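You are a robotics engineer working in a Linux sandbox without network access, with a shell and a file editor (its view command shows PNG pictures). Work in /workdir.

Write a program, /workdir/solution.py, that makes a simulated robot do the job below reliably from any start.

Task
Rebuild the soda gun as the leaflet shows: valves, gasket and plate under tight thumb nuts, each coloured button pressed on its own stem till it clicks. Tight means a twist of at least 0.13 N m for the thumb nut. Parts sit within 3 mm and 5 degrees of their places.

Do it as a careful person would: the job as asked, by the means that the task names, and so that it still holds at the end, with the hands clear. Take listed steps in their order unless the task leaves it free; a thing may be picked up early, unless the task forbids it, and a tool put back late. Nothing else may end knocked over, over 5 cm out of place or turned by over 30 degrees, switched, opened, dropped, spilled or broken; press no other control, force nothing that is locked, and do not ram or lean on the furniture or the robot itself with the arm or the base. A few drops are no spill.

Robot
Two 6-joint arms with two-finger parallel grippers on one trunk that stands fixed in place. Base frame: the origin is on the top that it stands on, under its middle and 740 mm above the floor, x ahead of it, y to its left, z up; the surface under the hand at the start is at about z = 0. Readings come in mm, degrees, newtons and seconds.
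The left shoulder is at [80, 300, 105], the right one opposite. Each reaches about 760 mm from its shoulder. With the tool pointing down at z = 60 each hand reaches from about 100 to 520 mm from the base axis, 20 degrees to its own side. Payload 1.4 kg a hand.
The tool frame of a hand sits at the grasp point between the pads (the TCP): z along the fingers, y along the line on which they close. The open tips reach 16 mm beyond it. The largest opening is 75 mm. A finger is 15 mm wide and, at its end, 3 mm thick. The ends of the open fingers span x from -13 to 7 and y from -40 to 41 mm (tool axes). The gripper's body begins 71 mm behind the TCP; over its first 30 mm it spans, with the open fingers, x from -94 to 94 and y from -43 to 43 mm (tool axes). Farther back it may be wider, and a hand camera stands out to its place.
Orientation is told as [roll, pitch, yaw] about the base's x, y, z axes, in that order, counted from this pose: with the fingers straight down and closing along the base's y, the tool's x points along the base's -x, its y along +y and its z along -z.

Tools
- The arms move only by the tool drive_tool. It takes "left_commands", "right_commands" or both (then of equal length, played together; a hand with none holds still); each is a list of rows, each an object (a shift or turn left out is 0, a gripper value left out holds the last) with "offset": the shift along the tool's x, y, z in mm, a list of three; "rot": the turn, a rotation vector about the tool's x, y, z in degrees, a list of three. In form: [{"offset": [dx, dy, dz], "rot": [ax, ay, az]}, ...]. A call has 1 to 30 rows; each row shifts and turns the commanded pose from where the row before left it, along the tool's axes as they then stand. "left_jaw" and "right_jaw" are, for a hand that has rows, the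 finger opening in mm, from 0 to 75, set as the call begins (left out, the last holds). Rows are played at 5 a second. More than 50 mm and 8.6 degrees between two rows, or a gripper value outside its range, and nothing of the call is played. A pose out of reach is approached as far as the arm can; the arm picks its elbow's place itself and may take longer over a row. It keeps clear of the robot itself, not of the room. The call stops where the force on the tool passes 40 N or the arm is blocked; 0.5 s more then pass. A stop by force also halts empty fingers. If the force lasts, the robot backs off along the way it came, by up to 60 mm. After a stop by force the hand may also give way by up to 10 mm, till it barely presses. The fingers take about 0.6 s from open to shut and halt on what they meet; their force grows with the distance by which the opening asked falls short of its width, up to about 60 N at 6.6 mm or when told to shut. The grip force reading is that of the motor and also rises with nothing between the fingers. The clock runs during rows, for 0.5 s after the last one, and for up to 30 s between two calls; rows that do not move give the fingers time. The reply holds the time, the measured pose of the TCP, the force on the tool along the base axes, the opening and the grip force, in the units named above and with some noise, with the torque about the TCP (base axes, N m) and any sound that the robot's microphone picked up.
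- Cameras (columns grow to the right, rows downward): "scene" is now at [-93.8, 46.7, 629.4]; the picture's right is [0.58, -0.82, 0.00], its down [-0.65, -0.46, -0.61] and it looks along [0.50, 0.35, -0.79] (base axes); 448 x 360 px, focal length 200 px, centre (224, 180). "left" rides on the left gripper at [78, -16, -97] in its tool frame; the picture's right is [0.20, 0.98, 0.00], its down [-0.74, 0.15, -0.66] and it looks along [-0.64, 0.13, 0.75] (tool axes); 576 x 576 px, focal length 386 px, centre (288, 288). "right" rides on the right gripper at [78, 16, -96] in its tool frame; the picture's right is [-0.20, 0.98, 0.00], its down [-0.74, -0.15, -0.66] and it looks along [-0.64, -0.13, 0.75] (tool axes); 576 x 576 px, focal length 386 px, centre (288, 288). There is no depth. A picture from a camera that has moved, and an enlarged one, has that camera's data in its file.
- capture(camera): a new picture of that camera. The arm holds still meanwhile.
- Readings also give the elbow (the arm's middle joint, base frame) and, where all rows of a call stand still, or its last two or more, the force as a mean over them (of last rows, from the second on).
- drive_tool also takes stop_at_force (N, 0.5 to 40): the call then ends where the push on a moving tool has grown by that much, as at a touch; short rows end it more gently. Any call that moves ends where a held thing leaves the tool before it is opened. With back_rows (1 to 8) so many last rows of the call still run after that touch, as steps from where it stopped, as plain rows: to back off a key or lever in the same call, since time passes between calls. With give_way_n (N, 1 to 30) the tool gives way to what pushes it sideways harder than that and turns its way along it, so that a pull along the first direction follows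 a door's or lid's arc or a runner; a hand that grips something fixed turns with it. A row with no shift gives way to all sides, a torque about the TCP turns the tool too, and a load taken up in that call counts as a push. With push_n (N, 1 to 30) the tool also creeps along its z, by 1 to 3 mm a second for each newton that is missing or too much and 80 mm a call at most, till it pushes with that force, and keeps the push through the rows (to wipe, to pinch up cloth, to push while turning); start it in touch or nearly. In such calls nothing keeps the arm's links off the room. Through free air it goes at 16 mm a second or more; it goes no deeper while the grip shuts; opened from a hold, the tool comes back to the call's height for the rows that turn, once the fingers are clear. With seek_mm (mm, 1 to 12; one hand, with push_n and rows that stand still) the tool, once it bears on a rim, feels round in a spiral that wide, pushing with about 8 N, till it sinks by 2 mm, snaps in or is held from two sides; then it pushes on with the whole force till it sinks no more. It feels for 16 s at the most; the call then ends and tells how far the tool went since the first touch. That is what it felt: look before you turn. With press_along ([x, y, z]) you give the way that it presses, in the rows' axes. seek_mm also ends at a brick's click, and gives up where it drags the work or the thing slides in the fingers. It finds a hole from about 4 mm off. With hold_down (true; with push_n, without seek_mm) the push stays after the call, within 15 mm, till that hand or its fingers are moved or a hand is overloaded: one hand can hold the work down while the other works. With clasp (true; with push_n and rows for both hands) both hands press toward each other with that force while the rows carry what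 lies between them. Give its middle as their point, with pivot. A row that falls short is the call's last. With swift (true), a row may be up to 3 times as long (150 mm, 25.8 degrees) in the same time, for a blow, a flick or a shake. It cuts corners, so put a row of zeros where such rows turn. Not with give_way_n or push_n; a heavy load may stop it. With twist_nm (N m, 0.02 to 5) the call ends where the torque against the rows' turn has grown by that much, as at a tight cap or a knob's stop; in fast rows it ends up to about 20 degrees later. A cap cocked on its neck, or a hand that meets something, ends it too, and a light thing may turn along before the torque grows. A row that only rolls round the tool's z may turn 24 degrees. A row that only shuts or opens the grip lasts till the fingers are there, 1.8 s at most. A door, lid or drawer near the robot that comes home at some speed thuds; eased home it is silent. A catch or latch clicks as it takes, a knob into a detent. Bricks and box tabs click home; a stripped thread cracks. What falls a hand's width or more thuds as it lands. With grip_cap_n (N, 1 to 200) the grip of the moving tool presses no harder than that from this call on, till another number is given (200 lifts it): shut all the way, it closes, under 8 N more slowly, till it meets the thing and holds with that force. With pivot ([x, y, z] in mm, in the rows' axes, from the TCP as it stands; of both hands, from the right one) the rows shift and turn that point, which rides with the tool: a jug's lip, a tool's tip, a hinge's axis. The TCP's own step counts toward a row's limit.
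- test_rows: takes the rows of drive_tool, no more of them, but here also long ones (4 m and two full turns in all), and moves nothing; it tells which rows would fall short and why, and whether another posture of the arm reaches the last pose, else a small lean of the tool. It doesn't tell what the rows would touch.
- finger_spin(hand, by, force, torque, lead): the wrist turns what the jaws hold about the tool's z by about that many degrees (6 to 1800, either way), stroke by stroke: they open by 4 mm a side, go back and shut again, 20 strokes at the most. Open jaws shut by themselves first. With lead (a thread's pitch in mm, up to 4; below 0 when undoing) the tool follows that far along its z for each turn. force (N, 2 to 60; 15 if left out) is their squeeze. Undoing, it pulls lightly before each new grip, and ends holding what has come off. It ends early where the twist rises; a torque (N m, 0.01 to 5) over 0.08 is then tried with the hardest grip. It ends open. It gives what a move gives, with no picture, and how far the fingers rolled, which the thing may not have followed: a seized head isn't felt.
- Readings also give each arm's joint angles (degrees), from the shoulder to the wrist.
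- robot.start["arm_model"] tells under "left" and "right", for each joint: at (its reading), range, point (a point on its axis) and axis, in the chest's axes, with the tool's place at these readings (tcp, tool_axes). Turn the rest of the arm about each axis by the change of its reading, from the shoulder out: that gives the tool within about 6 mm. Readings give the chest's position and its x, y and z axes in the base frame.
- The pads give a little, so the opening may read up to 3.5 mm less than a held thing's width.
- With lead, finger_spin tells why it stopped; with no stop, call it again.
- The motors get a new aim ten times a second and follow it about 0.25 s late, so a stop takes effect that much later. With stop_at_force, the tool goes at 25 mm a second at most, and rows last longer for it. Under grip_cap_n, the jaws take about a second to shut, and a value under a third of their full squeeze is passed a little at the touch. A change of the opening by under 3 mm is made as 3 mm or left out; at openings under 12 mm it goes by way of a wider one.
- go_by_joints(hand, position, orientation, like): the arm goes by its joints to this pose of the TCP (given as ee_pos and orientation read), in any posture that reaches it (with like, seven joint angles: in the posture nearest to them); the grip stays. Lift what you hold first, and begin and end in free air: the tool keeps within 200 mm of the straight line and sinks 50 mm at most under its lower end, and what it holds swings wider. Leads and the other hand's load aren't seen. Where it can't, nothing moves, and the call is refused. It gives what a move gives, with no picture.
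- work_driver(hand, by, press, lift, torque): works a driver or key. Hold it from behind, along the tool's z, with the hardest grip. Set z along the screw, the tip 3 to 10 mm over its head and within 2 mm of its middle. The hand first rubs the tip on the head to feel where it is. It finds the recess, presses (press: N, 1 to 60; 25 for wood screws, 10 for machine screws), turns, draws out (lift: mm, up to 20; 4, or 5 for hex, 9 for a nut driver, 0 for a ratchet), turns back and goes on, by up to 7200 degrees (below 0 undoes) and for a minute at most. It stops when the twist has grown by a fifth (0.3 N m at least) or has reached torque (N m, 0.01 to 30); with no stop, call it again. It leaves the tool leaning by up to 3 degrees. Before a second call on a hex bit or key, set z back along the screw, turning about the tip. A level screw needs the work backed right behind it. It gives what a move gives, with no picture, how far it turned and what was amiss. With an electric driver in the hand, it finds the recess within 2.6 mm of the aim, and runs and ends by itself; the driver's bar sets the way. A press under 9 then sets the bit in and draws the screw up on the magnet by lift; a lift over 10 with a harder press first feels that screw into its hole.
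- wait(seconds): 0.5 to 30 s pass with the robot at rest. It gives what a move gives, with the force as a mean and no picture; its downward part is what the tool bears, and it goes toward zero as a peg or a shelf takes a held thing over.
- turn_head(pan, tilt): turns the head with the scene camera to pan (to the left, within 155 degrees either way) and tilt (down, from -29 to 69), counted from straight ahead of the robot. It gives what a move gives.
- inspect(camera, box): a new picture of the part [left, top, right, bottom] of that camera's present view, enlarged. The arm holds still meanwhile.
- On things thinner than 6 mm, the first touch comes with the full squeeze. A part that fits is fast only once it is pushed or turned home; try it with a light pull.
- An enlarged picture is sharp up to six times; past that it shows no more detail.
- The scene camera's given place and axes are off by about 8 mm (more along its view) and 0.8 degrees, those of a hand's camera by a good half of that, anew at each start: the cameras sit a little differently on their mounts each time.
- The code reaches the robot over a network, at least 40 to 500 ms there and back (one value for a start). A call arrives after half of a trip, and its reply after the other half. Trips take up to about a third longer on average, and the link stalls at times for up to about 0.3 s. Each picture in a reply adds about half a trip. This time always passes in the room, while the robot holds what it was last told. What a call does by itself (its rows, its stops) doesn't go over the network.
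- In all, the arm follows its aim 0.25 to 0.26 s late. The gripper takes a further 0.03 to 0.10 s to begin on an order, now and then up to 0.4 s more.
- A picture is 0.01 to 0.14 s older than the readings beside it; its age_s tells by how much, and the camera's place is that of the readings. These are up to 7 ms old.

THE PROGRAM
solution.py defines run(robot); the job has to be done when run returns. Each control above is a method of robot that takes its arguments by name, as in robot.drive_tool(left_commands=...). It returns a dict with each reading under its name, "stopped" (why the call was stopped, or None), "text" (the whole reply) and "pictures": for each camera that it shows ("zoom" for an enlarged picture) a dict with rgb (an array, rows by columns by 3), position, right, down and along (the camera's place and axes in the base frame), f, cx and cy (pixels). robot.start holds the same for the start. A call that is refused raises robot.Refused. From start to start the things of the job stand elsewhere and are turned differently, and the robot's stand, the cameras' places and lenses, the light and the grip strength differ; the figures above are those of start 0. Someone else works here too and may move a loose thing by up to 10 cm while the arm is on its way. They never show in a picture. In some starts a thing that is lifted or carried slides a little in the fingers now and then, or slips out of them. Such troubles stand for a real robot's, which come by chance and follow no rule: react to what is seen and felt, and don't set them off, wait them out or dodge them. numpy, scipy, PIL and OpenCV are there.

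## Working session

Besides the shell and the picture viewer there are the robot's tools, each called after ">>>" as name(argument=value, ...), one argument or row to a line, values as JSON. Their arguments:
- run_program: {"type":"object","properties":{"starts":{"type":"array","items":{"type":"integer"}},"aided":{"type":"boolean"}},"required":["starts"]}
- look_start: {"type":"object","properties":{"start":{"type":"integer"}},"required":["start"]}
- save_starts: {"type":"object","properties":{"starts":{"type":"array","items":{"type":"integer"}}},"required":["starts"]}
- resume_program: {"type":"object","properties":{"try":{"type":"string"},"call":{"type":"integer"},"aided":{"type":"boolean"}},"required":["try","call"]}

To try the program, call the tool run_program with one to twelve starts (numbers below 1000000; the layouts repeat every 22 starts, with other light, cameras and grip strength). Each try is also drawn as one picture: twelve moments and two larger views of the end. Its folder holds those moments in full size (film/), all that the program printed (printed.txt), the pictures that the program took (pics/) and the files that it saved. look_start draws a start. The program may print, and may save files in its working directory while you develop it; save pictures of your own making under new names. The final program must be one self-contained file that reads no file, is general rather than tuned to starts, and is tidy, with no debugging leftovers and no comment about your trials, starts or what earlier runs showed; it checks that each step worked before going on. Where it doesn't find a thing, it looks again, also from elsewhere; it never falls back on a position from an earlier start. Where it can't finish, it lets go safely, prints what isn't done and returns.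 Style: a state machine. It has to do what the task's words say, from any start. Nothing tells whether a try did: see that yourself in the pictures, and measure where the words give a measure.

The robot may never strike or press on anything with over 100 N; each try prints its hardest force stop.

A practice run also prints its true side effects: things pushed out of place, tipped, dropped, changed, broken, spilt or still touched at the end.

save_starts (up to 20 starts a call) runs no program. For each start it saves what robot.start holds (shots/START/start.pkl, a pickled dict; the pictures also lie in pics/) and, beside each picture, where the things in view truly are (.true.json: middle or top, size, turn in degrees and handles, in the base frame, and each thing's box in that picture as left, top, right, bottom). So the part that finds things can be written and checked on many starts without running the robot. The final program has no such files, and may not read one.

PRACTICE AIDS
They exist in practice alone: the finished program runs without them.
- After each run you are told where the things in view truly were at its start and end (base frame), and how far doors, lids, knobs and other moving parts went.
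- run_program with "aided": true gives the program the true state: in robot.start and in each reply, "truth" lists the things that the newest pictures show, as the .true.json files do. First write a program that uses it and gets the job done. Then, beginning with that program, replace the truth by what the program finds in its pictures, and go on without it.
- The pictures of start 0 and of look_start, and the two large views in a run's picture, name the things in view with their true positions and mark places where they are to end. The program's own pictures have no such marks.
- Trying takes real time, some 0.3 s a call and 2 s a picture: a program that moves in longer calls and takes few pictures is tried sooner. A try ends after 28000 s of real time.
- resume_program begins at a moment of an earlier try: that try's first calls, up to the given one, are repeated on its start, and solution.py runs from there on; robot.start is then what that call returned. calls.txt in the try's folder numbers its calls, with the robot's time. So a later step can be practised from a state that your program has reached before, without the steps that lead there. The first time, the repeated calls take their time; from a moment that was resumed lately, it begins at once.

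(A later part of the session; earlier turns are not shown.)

```bash
cd /workdir; cat dev/x2.py; cat dev/x3.py; cat dev/t8.py; cat dev/t11.py; cat dev/t12.py; cat dev/mont.py; ls start0 start0/pics pics shots out; cat runs/011_start0/printed.txt | head -80
```

```text
def run(robot):
    hand,b,D=restore(robot,'013_start17');arm=hand.arm;rng=np.random.default_rng(0);out=[]
    hand.travel(b.lookout(0,250,145,0,0))
    while len(out)<700:
        az=rng.uniform(-70,70);r=rng.uniform(60,130);h=rng.choice([15,30,40,70,100,140])
        g=tool_pose(arm.foot+heading(az)*r+UP*h,az+rng.uniform(-150,150),rng.uniform(-30,35))@frame(turn([rng.uniform(-25,25),0,0]))
        qs=[arm.joints_for(shifted(g,heading(az)*d+UP*d/2)) for d in(120,60,30,0)]
        if any(q is None for q in qs): continue
        rows=hand.rows(qs[:1]);ps=[arm.pose(q) for q in [hand.command]+[r[1] for r in rows]+qs[1:]]
        ss=[inverse(a)@c for a,c in zip(ps,ps[1:])]
        if len(ss)>30: continue
        t=robot.test_rows(left_commands=[{'offset':s[:3,3].tolist(),'rot':turn_of(s[:3,:3]).tolist()} for s in ss])['text']
        out.append((qs[-1],len(ss),t))
    pickle.dump(out,open('guard.pkl','wb'))
def run(robot):
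    hand,b,D=restore(robot,'009_start0'); G=gunframe(b)
    def cmd(): return hand.arm.true_pose(hand.command,hand.slack)
    try:
        goal=tool_pose(carried(G,[0,0,66+16]),0)
        hand.travel(shifted(goal,UP*15),left_jaw=4)
        for ax in range(3):
            o=[]
            base=hand.arm.pose(hand.command);p0=read_pose(hand.reply)[:3,3]
            for d in (0.5,1,1.5,2,2.5,3,2.5,2,1.5,1,.5,0,-.5,-1,0):
                hand.play([hand.arm.solve(shifted(base,np.eye(3)[ax]*d))]*2); o.append(read_pose(hand.reply)[:3,3]-base[:3,3])
            print(ax,'\n',np.array(o).T.round(1))
        for z in (4,2,0,-2,-4,-8,-14,-20,-14,-8,-4,0,4,8):
            hand.play([hand.joints_for(shifted(goal,UP*z))]*4); print(z,(hand.pose-goal)[:3,3],hand.reply['left_mean force'],extra(hand.reply))
        for f in (2,4,8):
            hand.move(shifted(goal,UP*6),rest=2)
            hand.move(shifted(goal,-UP*10),step=1.5,rest=0,stop_at_force=f); print('stop',f,(hand.pose-goal)[:3,3],hand.reply['left_ft_force'],hand.reply['stopped'])
        hand.move(shifted(goal,UP*6),rest=2); print((hand.pose-goal)[:3,3])
        for f in (5,12):
            hand.move(shifted(goal,UP*1),rest=2)
            hand.play([hand.command]*10,push_n=f); print('push',f,(hand.pose-goal)[:3,3],hand.reply['left_ft_force'],hand.reply['time'],extra(hand.reply))
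            hand.note(hand.robot.wait(seconds=2)); print('wait',(hand.pose-goal)[:3,3],hand.reply['left_ft_force'])
            hand.play([hand.joints_for(shifted(hand.pose,UP*40))]*4); print('up40',(hand.pose-goal)[:3,3]); hand.command=hand.joints
        hand.move(shifted(goal,UP*1),rest=2)
        hand.play([hand.command]*10,push_n=12); hand.play([hand.command]*10,push_n=1); print('push12,1',(hand.pose-goal)[:3,3],hand.reply['left_ft_force'],hand.reply['time'])
        hand.play([hand.joints_for(shifted(hand.pose,UP*40))]*4); print('up40',(hand.pose-goal)[:3,3]); hand.command=hand.joints
    finally:
        dump(hand,panels={p.name:p.pose for p in b.panels})
from data import *
for p in sorted(glob.glob('runs/01[23]_*')):
    D,arm,V=load(p);T=things(V)
    P=[t for t in T if t['name'] in('valve spool','thumb nut') or t['name'].endswith(' button')]
    print(p,len(P),' '.join('%s(%d,%d%s)'%(t['name'][:3],*t['centre'][:2],'' if t['tilt']==0 and t['centre'][2] in(7,10,19) else ',z%d t%d'%(t['centre'][2],t['tilt'])) for t in sorted(P,key=lambda t:t['name'])))
from data import *
from multiprocessing import Pool
def kind(t): return SPOOL if t['name']=='valve spool' else NUT if t['name']=='thumb nut' else BUTTON if t['name'].endswith(' button') else None
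def one(p):
    b,V,T=bench(p);T=[t for t in T if kind(t)];out=[]
    for k,v in list(enumerate(V))[::2]:
        F=Finder(b,v)
        for t in T:
            sh=kind(t);z=t['centre'][2];lv={24:5.5,22:3}.get(z,0);q=Part(sh,sh.resting(t['at'],lv,t['tilt'],0),sunk=12.5*(z==24))
            if F.shows(q): out.append((p,k,sh.name+('-lying' if t['tilt'] else '-sunk' if q.sunk else ''),t['at'],lv,t['tilt'],q.sunk))
        for px in F.spots:
            m=v.on_level(px,10)
            if length(m-b.arm.foot)<640 and v.scale(m)>1.1 and in_sight(F.solids,v.eye,m) and min(length(t['at'][:2]-m[:2]) for t in T)>40: out.append((p,k,'false',m,0,0,0))
        if k==0:
            for h in carried(b.holder.pose,b.holder.holes):
                q=Part(SPOOL,frame(None,h-12.5*UP),sunk=12.5)
                if F.shows(q) and min(length(t['at'][:2]-h[:2]) for t in T)>20: out.append((p,k,'false-sunk',h,5.5,0,12.5))
    return out
with Pool(2) as P: R=sum(P.map(one,RUNS[::2]+['runs/012_start6','runs/012_start9']),[])
pickle.dump(R,open('out/r.pkl','wb'))
from data import *
import collections
R=pickle.load(open('out/r.pkl','rb'));B={p:bench(p)[1] for p in {r[0] for r in R}};S=collections.defaultdict(list);E={}
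for p,k,n,at,lv,tilt,sunk in R:
    if (p,k) not in E: E={(p,k):Edges(B[p][k])}
    e=E[p,k];f=lambda sh,tl,ys,reach: max(e.search(sh.above(sunk) if sunk else sh,sh.resting(at,lv,tl,y),reach)[1]*sh.clarity for y in ys)
    if n=='false':
        for sh in(SPOOL,BUTTON): S['false '+sh.name].append(f(sh,0,[0],9))
        if len(S['false valve'])%8==0: S['false lying'].append(f(SPOOL,90,range(0,360,10),9))
    else:
        sh=NUT if 'nut' in n else BUTTON if 'but' in n else SPOOL
        S[n].append(f(sh,tilt,range(0,360,10) if tilt else [0],2.5))
        if n=='valve': S['valve as button'].append(f(BUTTON,0,[0],9))
        if n=='button': S['button as valve'].append(f(SPOOL,0,[0],9));S['button as nut'].append(f(NUT,0,[0],9))
for n in sorted(S): print('%18s'%n,len(S[n]),np.percentile(S[n],[2,10,50,90,98,100]))
import sys,cv2,numpy as np
def mont(ims,cols,size=None,labels=None):
    out=[]
    for i,a in enumerate(ims):
        if size: a=cv2.resize(a,(size,int(size*a.shape[0]/a.shape[1])),interpolation=cv2.INTER_AREA if size<a.shape[1] else cv2.INTER_CUBIC)
        a=a.copy()
        if labels: cv2.putText(a,str(labels[i]),(4,18),0,0.55,(0,255,255),1)
        out.append(a)
    H=max(a.shape[0] for a in out);W=max(a.shape[1] for a in out)
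    out=[np.pad(a,((0,H-a.shape[0]),(0,W-a.shape[1]),(0,0))) for a in out]
    while len(out)%cols: out.append(np.zeros_like(out[0]))
    return np.vstack([np.hstack(out[i:i+cols]) for i in range(0,len(out),cols)])
if __name__=='__main__':
    o,cols,size=sys.argv[1],int(sys.argv[2]),int(sys.argv[3]); fs=sys.argv[4:]
    cv2.imwrite(o,mont([cv2.imread(f) for f in fs],cols,size,[f.split('/')[-1][:-4] for f in fs]))
out:
T.pkl
V.pkl
a.png
b.png
c.pkl
cal_0.pkl
cal_2.pkl
cal_4.pkl
cal_8.pkl
leaf.png
lefts.png
r.pkl
scenes.png

pics:

shots:
0
1
10
11
12
13
14
15
16
17
18
19
2
3
4
5
6
7
8
9

start0:
pics

start0/pics:
000_left.json
000_left.png
000_right.json
000_right.png
000_scene.json
000_scene.png
0 
 [[ 0.3  0.1  0.2  1.   1.1  2.   2.1  2.3  2.2  1.4  1.3  0.5  0.1  0.1  0.4]
 [ 0.7  1.1  0.9  0.8  0.8  1.   0.9  0.8  0.7  0.6  0.8  0.7  0.7  0.6  0.5]
 [ 0.8 -0.  -0.4 -1.1 -1.  -0.7 -0.7 -0.9 -0.9 -1.3 -1.5 -1.5 -1.4 -1.4 -1.6]]
1 
 [[ 0.   0.3  0.2  0.2  0.2  0.2  0.2  0.2  0.2  0.3  0.2  0.2  0.2  0.2  0.2]
 [ 1.2  1.5  1.7  1.7  2.1  2.1  2.1  2.1  1.7  1.7  1.2  1.2  0.5  0.5  0.7]
 [-1.7 -1.9 -1.9 -1.9 -2.  -2.  -2.  -2.  -2.  -2.  -1.8 -1.8 -1.8 -1.8 -1.8]]
2 
 [[ 0.2 -0.3 -0.1  0.   0.3 -0.1 -0.1  0.   0.   0.3  0.2  0.1  0.2  0.2  0.1]
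 [ 0.7  1.9  0.9  0.9  0.6  0.5  0.5  0.6  0.2  0.6  0.6  0.5  0.4  0.4  0.4]
 [-1.8 -1.4 -1.2 -1.2  0.2  0.3  0.3  0.3  0.5 -0.  -0.  -0.8 -1.3 -1.3 -1.3]]
4 [0.96 0.39 5.41] [0.25, 0.38, 0.91] []
2 [0.49 0.49 3.41] [-0.11, -0.07, 0.49] []
0 [-0.06  0.53  0.71] [0.72, -0.21, 0.82] []
-2 [-0.83  0.51 -1.22] [1.14, 0.01, 0.66] []
-4 [ 0.38  0.32 -1.96] [0.23, 0.39, 1.91] []
-8 [ 0.37  0.35 -2.17] [2.53, 0.03, 5.55] []
-14 [ 0.25  0.45 -2.28] [2.45, -0.12, 8.06] []
-20 [ 0.25  0.46 -2.48] [2.91, 0.07, 12.74] []
-14 [ 0.22  0.46 -2.3 ] [0.16, 0.19, 6.25] []
-8 [ 0.04  0.47 -2.14] [-2.33, 0.21, 1.48] []
-4 [-0.7   0.45 -1.98] [-1.28, -0.04, 1.05] []
0 [-1.21  0.41 -0.1 ] [-1.82, 0.47, -0.98] []
4 [-0.87  0.39  3.69] [-2.43, 0.09, -1.21] []
8 [-0.44  0.35  7.79] [-1.9, 0.08, -0.87] []
stop 2 [0.49 0.38 6.85] [0.3, -0.2, -0.6] stopped in row 3 (left hand): the force on the tool changed by as much as was asked; the commanded pose now lies on the row's line, as far along as the tool got
stop 4 [-0.87 -0.22  6.77] [0.0, -0.4, 0.5] stopped in row 3 (left hand): the force on the tool changed by as much as was asked; the commanded pose now lies on the row's line, as far along as the tool got
stop 8 [-0.98 -0.34 -1.63] [-3.0, 0.5, 0.4] stopped in row 12 (left hand): the force on the tool changed by as much as was asked; the commanded pose now lies on the row's line, as far along as the tool got
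[ 0.55 -0.92  5.43]
push 5 [ 0.92  0.15 -2.28] [1.5, -0.9, 5.9] 165.1 []
wait [ 0.92  0.15 -2.28] [1.5, 0.0, 6.2]
up40 [-0.63  0.65 27.85]
push 12 [ 1.17  0.82 -2.36] [0.0, -0.4, 9.7] 173.9 []
wait [ 1.17  0.82 -2.36] [0.4, 0.3, 10.3]
up40 [-0.11  0.82 23.67]
push12,1 [ 1.52  0.78 -2.12] [-1.3, -0.3, 5.1] 185.5
up40 [ 0.6   0.68 29.08]
```

View /workdir/start0/pics/000_scene.png

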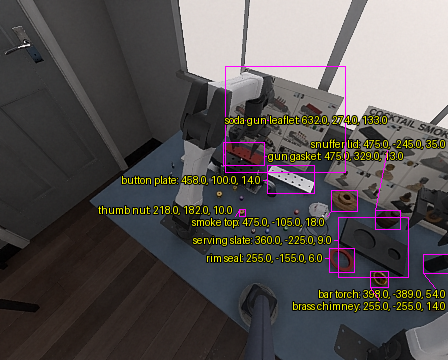

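```bash
cd /workdir; ls runs/009_start0 runs/009_start0/film; cat runs/009_start0/*.txt | tail -40 | cut -c1-600; OMP_NUM_THREADS=1 python3 dev/t8.py
```

```text
runs/009_start0:
calls.txt
data.pkl
film
film.png
pics
printed.txt
solution.py

runs/009_start0/film:
00_0s.png
01_7s.png
02_15s.png
03_21s.png
04_26s.png
05_33s.png
06_47s.png
07_53s.png
08_60s.png
09_67s.png
10_74s.png
11_75s.png
9 8.5 s inspect
10 10.7 s drive_tool
11 10.9 s capture
12 11.4 s inspect
13 14.6 s drive_tool
14 14.9 s capture
15 18.1 s drive_tool
16 18.4 s capture
17 20.6 s drive_tool
18 20.8 s capture
19 23.0 s drive_tool
20 23.3 s capture
21 25.5 s drive_tool
22 25.8 s capture
23 27.8 s drive_tool
24 28.1 s capture
25 30.2 s drive_tool
26 30.5 s capture
27 32.7 s drive_tool
28 33.0 s capture
29 39.9 s drive_tool
30 40.1 s capture
31 47.0 s drive_tool
32 47.3 s capture
33 49.3 s drive_tool
34 49.5 s capture
35 52.5 s drive_tool
36 52.9 s capture
37 57.1 s drive_tool
38 57.4 s capture
39 60.0 s drive_tool
40 60.3 s capture
41 63.5 s drive_tool
42 63.8 s capture
43 67.2 s drive_tool
44 67.5 s capture
45 73.9 s drive_tool
46 74.3 s capture
calls 44 real 72.22331595420837 [11, 13, 9, 9] [2, 2] 0.46852046395852387
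[ 1.81 -2.17 -8.68 -0.5  -0.49 -0.22  0.04 -0.73 -0.53  0.81  0.53  0.07 -0.69 -5.59] [ 363.13  282.01    0.15  478.15  331.16 -179.01  462.09  102.39    3.    372.56  497.1    90.18]
runs/012_start10 18 blu(228,230) bro(129,71) gre(224,192) ora(236,130) pur(303,126) red(301,71) thu(292,371) thu(179,375) val(409,394) val(415,254) val(281,316) val(114,397,z5 t90) val(169,528) val(551,493) val(429,580) val(519,494) whi(404,431) yel(168,161)
runs/012_start11 18 blu(369,72) bro(280,162) gre(408,374) ora(248,467) pur(409,243) red(140,192) thu(225,197) thu(191,128) val(353,435) val(253,412) val(240,155) val(229,355) val(255,239) val(204,312) val(441,579) val(407,201) whi(357,589) yel(295,96)
runs/012_start12 18 blu(274,267) bro(149,461) gre(416,261) ora(166,232) pur(176,296) red(472,-4) thu(414,138) thu(281,160) val(270,410) val(423,421) val(175,336) val(398,614) val(243,448) val(432,582) val(339,589) val(285,596) whi(252,225) yel(106,186)
runs/012_start13 18 blu(370,20) bro(286,293) gre(291,108) ora(401,610) pur(409,352) red(212,541) thu(234,305) thu(393,171) val(291,428) val(281,379) val(481,483) val(275,221) val(252,266) val(227,236) val(163,373) val(338,622) whi(176,218) yel(328,74)
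runs/012_start14 18 blu(179,135) bro(258,247) gre(167,291) ora(264,398) pur(218,441) red(490,447) thu(240,198) thu(135,219) val(512,526) val(487,483) val(303,153) val(267,302) val(170,476) val(107,357) val(299,590) val(410,312) whi(238,65) yel(471,204)
runs/012_start15 18 blu(210,330) bro(251,153) gre(285,60) ora(410,571) pur(232,387) red(450,220) thu(279,292) thu(172,137) val(477,476) val(287,238) val(291,180) val(217,261) val(241,418) val(380,611) val(211,466) val(171,554) whi(297,603) yel(227,221)
runs/012_start16 18 blu(165,219) bro(261,51) gre(515,535) ora(238,336) pur(256,430) red(386,19) thu(226,126) thu(174,274) val(488,468) val(292,189) val(257,289) val(271,246) val(145,429) val(374,554) val(227,381) val(353,645) whi(431,604) yel(408,91)
runs/012_start2 18 blu(367,39) bro(215,409) gre(208,345) ora(131,262) pur(203,150) red(251,85) thu(119,55) thu(404,154) val(290,385) val(425,409) val(502,499) val(264,240) val(204,294) val(269,328) val(172,336) val(243,631) whi(126,517) yel(296,112)
runs/012_start3 18 blu(228,271) bro(137,59) gre(499,556) ora(279,283) pur(249,128) red(267,400) thu(147,207) thu(212,181) val(416,425) val(414,244) val(273,323) val(195,318) val(232,442) val(264,444) val(281,586) val(543,533) whi(230,311) yel(308,78)
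runs/012_start6 18 blu(368,71) bro(285,60) gre(115,240) ora(103,466) pur(226,266) red(155,240) thu(143,306) thu(406,155) val(354,463,z24 t0) val(572,529) val(288,408) val(266,345) val(258,249) val(373,571) val(443,601) val(286,587) whi(252,408) yel(290,289)
runs/012_start7 18 blu(298,224) bro(282,125) gre(261,307) ora(286,364) pur(336,84) red(284,579) thu(130,200) thu(144,94) val(424,360) val(416,188) val(422,237) val(252,387) val(486,580) val(292,160) val(250,299) val(146,322) whi(125,377) yel(209,355)
runs/012_start9 18 blu(256,26) bro(205,191) gre(249,405) ora(326,644) pur(367,581) red(239,326) thu(138,41) thu(270,134) val(424,354) val(295,308) val(408,159) val(220,249) val(240,220) val(257,268) val(202,379) val(389,404,z22 t0) whi(514,620) yel(401,77)
runs/013_start17 18 blu(230,147) bro(201,210) gre(160,455) ora(359,570) pur(150,84) red(192,81) thu(105,136) thu(342,142) val(365,360) val(372,230,z5 t90) val(247,287) val(199,370) val(199,407) val(359,516,z24 t0) val(231,396) val(178,534) whi(212,537) yel(285,75)
runs/013_start18 18 blu(195,194) bro(237,436) gre(297,589) ora(279,61) pur(166,433) red(148,235) thu(178,107) thu(117,66) val(414,301) val(411,425) val(300,269) val(245,309) val(245,270) val(202,365) val(496,600) val(107,494) whi(425,567) yel(274,120)
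runs/013_start19 18 blu(157,262) bro(360,147) gre(191,458) ora(210,217) pur(217,373) red(260,128) thu(209,176) thu(210,282) val(460,505) val(244,318) val(340,564) val(178,392) val(291,605) val(288,575) val(159,561) val(203,563) whi(146,336) yel(263,62)
```

View /workdir/out/leaf.png

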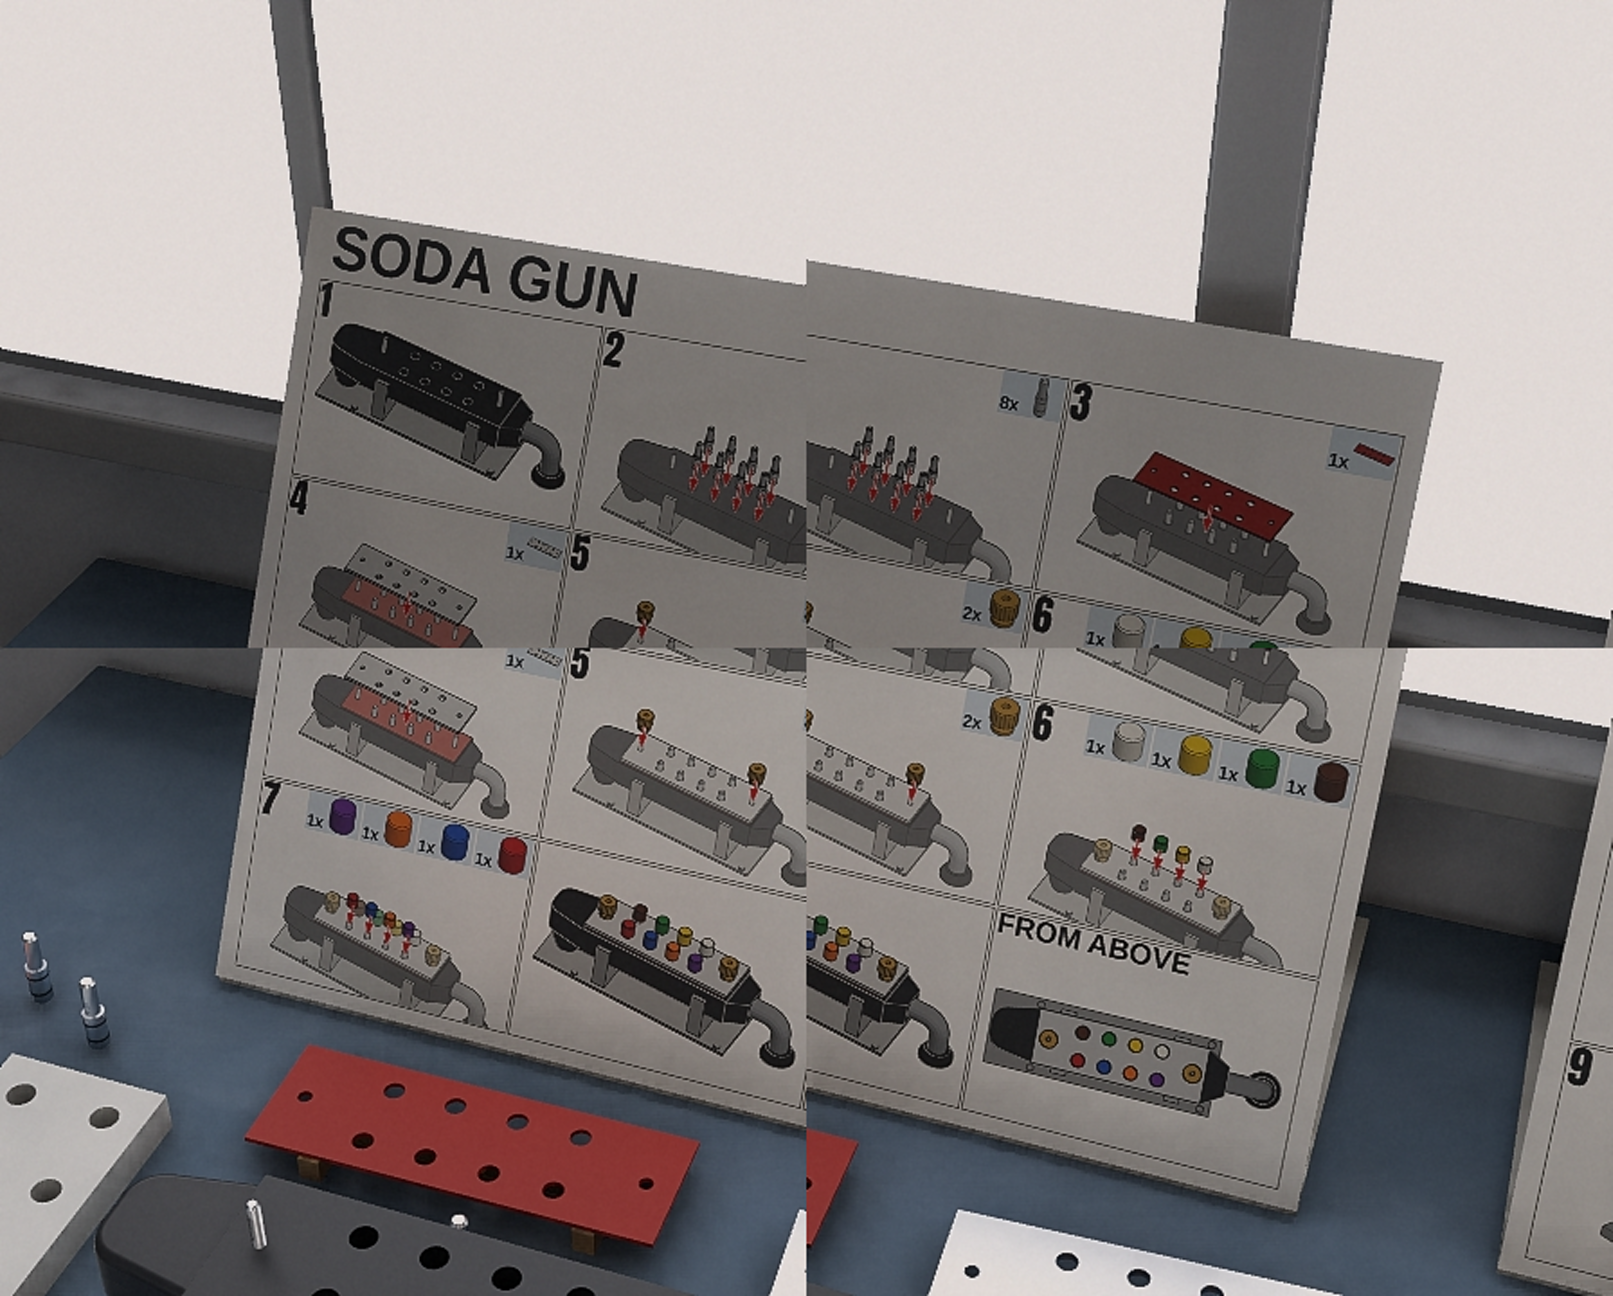

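```bash
cd /workdir; sed -n '/^def run/,$p' runs/010_start0/solution.py; cat runs/010_start0/printed.txt | cut -c1-400; ls runs/010_start0/pics | tail -20; cat shots/0/pics/*left*.true.json | head -c 2500
```

```text
def run(robot):
    hand,b,D=restore(robot,'009_start0'); G=gunframe(b)
    try:
        for k,xy in enumerate(((196,496),(240,532))):
            p=world(b,[*xy,0]); yaw=hand.arm.azimuth(p)
            grasp=tool_pose(p+UP*39,yaw)
            hand.travel(shifted(grasp,UP*25),left_jaw=25); show(hand,'look',grasp); hand.look(p+UP*18,50)
            hand.move(grasp,step=10); settle(hand,grasp,.5,3); show(hand,'grasp',grasp); hand.look(p+UP*18,50)
            hand.jaw(0,rest=6,grip_cap_n=40); show(hand,'shut',grasp); hand.look(p+UP*18,50)
            hold=inverse(hand.pose)@frame(None,hand.pose[:3,3]*[1,1,0])
            bore=carried(G,BORES[k]+UP*66); goal=frame(None,bore)@inverse(hold@frame(turn(UP*0)))
            goal=tool_pose(bore+UP*hand.pose[2,3],0)
            hand.travel(shifted(goal,UP*3)); show(hand,'above',goal); settle(hand,shifted(goal,UP*3)); hand.look(bore+UP*10,50)
            if k==0:
                for z in (-3,-8,-14,-20):
                    ok=hand.move(shifted(goal,UP*z),step=2,stop_at_force=8); show(hand,'down',goal); hand.look(bore+UP*10,50)
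                    if not ok: break
            if k==1 or not ok:
                hand.play([hand.command]*5,push_n=10,seek_mm=3); show(hand,'seek',goal); hand.look(bore+UP*10,50)
            hand.play([hand.command]*10,push_n=12); show(hand,'push',goal); hand.look(bore+UP*10,50)
            hand.jaw(16); show(hand,'open',goal)
            hand.move(shifted(goal,UP*10)); show(hand,'up',goal); hand.look(bore+UP*10,50)
    finally:
        dump(hand,panels={p.name:p.pose for p in b.panels})
45 look t 72.8 at [ 0.47 -0.33 26.26] [ 0.4  0.2 -0.1] F [0.4, 0.2, 0.7] jaw 25.1 0.0 
   s [ 0.38 -0.05  1.21] e [-0.29  0.23  0.07 -0.1  -0.34 -0.15] cmd-q [-0.29  0.22  0.07 -0.1  -0.3  -0.15]
47 grasp t 74.8 at [ 0.38 -0.05  1.21] [ 0.4  0.2 -0.1] F [0.3, 0.2, -0.5] jaw 25.1 0.1 
49 shut t 78.1 at [-0.03 -0.23  0.49] [ 0.2  0.1 -0.1] F [-0.5, 0.3, 0.6] jaw 5.8 36.6 
51 above t 82.6 at [-0.83  0.77  2.21] [-0.   0.2  0.4] F [3.2, 0.1, 1.6] jaw 5.8 36.7 
   s [-0.83  0.77 -0.79] e [ 0.17  0.01 -0.23  0.05 -0.01 -0.19] cmd-q [-0.06  0.01 -0.2   0.05  0.02 -0.19]
   s [-1.08  0.76 -0.78] e [ 0.17  0.08 -0.31  0.08 -0.01 -0.19] cmd-q [ 0.12  0.09 -0.52  0.13  0.02 -0.38]
   s [-0.14 -0.05 -0.09] e [-0.05  0.06 -0.09  0.06 -0.01  0.29] cmd-q [ 0.06  0.15 -0.61  0.19  0.01 -0.09]
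55 down t 87.1 at [-0.77 -0.16 -1.19] [ 0.   0.1 -0.3] F [0.5, 0.4, 0.9] jaw 5.8 36.7 ["stopped in row 4 (left hand): the force on the tool changed by as much as was asked; the commanded pose now lies on the row's line, as far along as the tool got"]
57 seek t 106.2 at [ -0.93   0.03 -20.68] [ 0.2 -0.8 -0.1] F [-1.0, -0.3, 9.6] jaw 5.8 37.2 ['the left tool went since the first touch: [-0.5, -0.1, -0.1]']
59 push t 109.4 at [ -0.95   0.26 -20.87] [ 0.3 -0.8 -0.1] F [1.8, 0.6, 13.1] jaw 5.8 37.0 
61 open t 111.5 at [  0.66   0.15 -26.17] [ 0.2 -0.9 -0.1] F [-0.2, -0.2, 9.8] jaw 15.9 0.0 
62 up t 112.8 at [  3.31  -0.26 -14.25] [-0.2  0.6 -0.1] F [-2.6, -0.5, -1.1] jaw 15.9 0.0 
64 look t 116.9 at [5.37 1.06 2.04] [-0.3  0.5 -0.2] F [1.5, 1.2, 0.9] jaw 24.8 0.0 
   s [  4.03   0.44 -22.46] e [-0.59 -2.83 -1.68  3.77 -0.25 -0.45] cmd-q [-0.59 -2.85 -1.68  3.77 -0.24 -0.45]
   s [-1.38 -1.43 -4.92] e [-0.07 -0.55 -0.57  0.42 -0.21  0.02] cmd-q [-0.66 -3.38 -2.22  4.19 -0.4  -0.38]
   s [-1.16  0.17  0.96] e [ 0.16  0.18 -0.01 -0.17 -0.07 -0.03] cmd-q [-0.5  -3.2  -2.23  4.02 -0.41 -0.43]
69 grasp t 122.2 at [-1.14  0.16  0.87] [0.  0.1 0.2] F [-1.0, -0.8, -1.0] jaw 24.8 0.1 
71 shut t 125.5 at [-1.13  0.11  1.49] [ 0.1 -0.   0.2] F [0.6, -0.2, 0.9] jaw 5.8 39.4 
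Traceback (most recent call last):
  File "solution.py", line 691, in run
    hand.travel(shifted(goal,UP*3)); show(hand,'above',goal); settle(hand,shifted(goal,UP*3)); hand.look(bore+UP*10,50)
    ~~~~~~~~~~~^^^^^^^^^^^^^^^^^^^^
  File "solution.py", line 299, in travel
    raise Trouble("the arm was held up on its way")
<run_path>.Trouble: the arm was held up on its way
060_zoom.json
060_zoom.png
063_zoom.json
063_zoom.png
068_zoom.json
068_zoom.png
070_zoom.json
070_zoom.png
073_zoom.json
073_zoom.png
075_zoom.json
075_zoom.png
079_zoom.json
079_zoom.png
081_zoom.json
081_zoom.png
087_zoom.json
087_zoom.png
089_zoom.json
089_zoom.png
{"time_s": 0.0, "things": [{"name": "valve spool", "centre": [417.0, 306.0, 19.0], "size": [10.0, 10.0, 37.0], "yaw": 62.0, "tilt": 0, "foot_top_z": [0.0, 37.0], "box": [287, 189, 305, 217]}, {"name": "valve spool", "centre": [502.0, 554.0, 19.0], "size": [10.0, 10.0, 37.0], "yaw": 111.0, "tilt": 0, "foot_top_z": [0.0, 37.0], "box": [556, 327, 576, 357]}, {"name": "valve spool", "centre": [485.0, 513.0, 19.0], "size": [10.0, 10.0, 37.0], "yaw": -64.0, "tilt": 0, "foot_top_z": [0.0, 37.0], "box": [526, 306, 562, 347]}, {"name": "gun gasket", "centre": [475.0, 329.0, 13.0], "size": [178.0, 57.0, 2.0], "yaw": -89.0, "tilt": 0, "foot_top_z": [12.0, 15.0], "box": [177, 218, 451, 316]}, {"name": "button plate", "centre": [458.0, 100.0, 14.0], "size": [178.0, 57.0, 4.0], "yaw": -87.0, "tilt": 0, "foot_top_z": [12.0, 16.0], "box": [0, 153, 94, 253]}, {"name": "thumb nut", "centre": [218.0, 182.0, 10.0], "size": [21.0, 21.0, 20.0], "yaw": 172.0, "tilt": 0, "foot_top_z": [0.0, 20.0]}, {"name": "bar torch", "centre": [398.0, -389.0, 54.0], "size": [50.0, 33.0, 108.0], "yaw": -30.0, "tilt": 0, "foot_top_z": [0.0, 108.0]}, {"name": "snuffer lid", "centre":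 [475.0, -245.0, 35.0], "size": [51.0, 51.0, 70.0], "yaw": -90.0, "tilt": 0, "foot_top_z": [0.0, 70.0]}, {"name": "serving slate", "centre": [360.0, -225.0, 9.0], "size": [180.0, 105.0, 18.0], "yaw": -90.0, "tilt": 0, "foot_top_z": [0.0, 18.0]}, {"name": "gasket rest", "centre": [475.0, 329.0, 6.0], "size": [130.0, 60.0, 12.0], "yaw": -89.0, "tilt": 0, "foot_top_z": [0.0, 12.0], "box": [215, 211, 416, 271]}, {"name": "brass chimney", "centre": [255.0, -255.0, 14.0], "size": [38.0, 38.0, 28.0], "yaw": -90.0, "tilt": 0, "foot_top_z": [0.0, 28.0]}, {"name": "valve holder", "centre": [370.0, 495.0, 9.0], "size": [75.0, 165.0, 18.0], "yaw": -90.0, "tilt": 0, "foot_top_z": [0.0, 18.0], "box": [491, 190, 576, 295]}, {"name": "rim seal", "centre": [255.0, -155.0, 6.0], "size": [69.0, 69.0, 11.0], "yaw": -90.0, "tilt": 0, "foot_top_z": [0.0, 11.0]}, {"name": "soda gun leaflet", "centre": [632.0, 274.0, 133.0], "size": [420.0, 193.0, 265.0], "yaw": -90.0, "tilt": 0, "foot_top_z": [0.0, 265.0], "box": [0, 284, 481, 576]}, {"name": "smoke top", "centre": [475.0, -105.0, 18.0], "size": [88.0, 88.0, 36.0], "yaw": -90.0, "tilt": 0, "foot_top_z": [0.0, 36.0]}, {"name": "plate rest", "centre": [458.0, 100.0, 6.0], "size": [130.0, 60.0, 12.0], "yaw": -87.0, "tilt": 0, "foot_top_z": [0.0, 12.0], "box": [9, 144, 42, 159]}]}
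```

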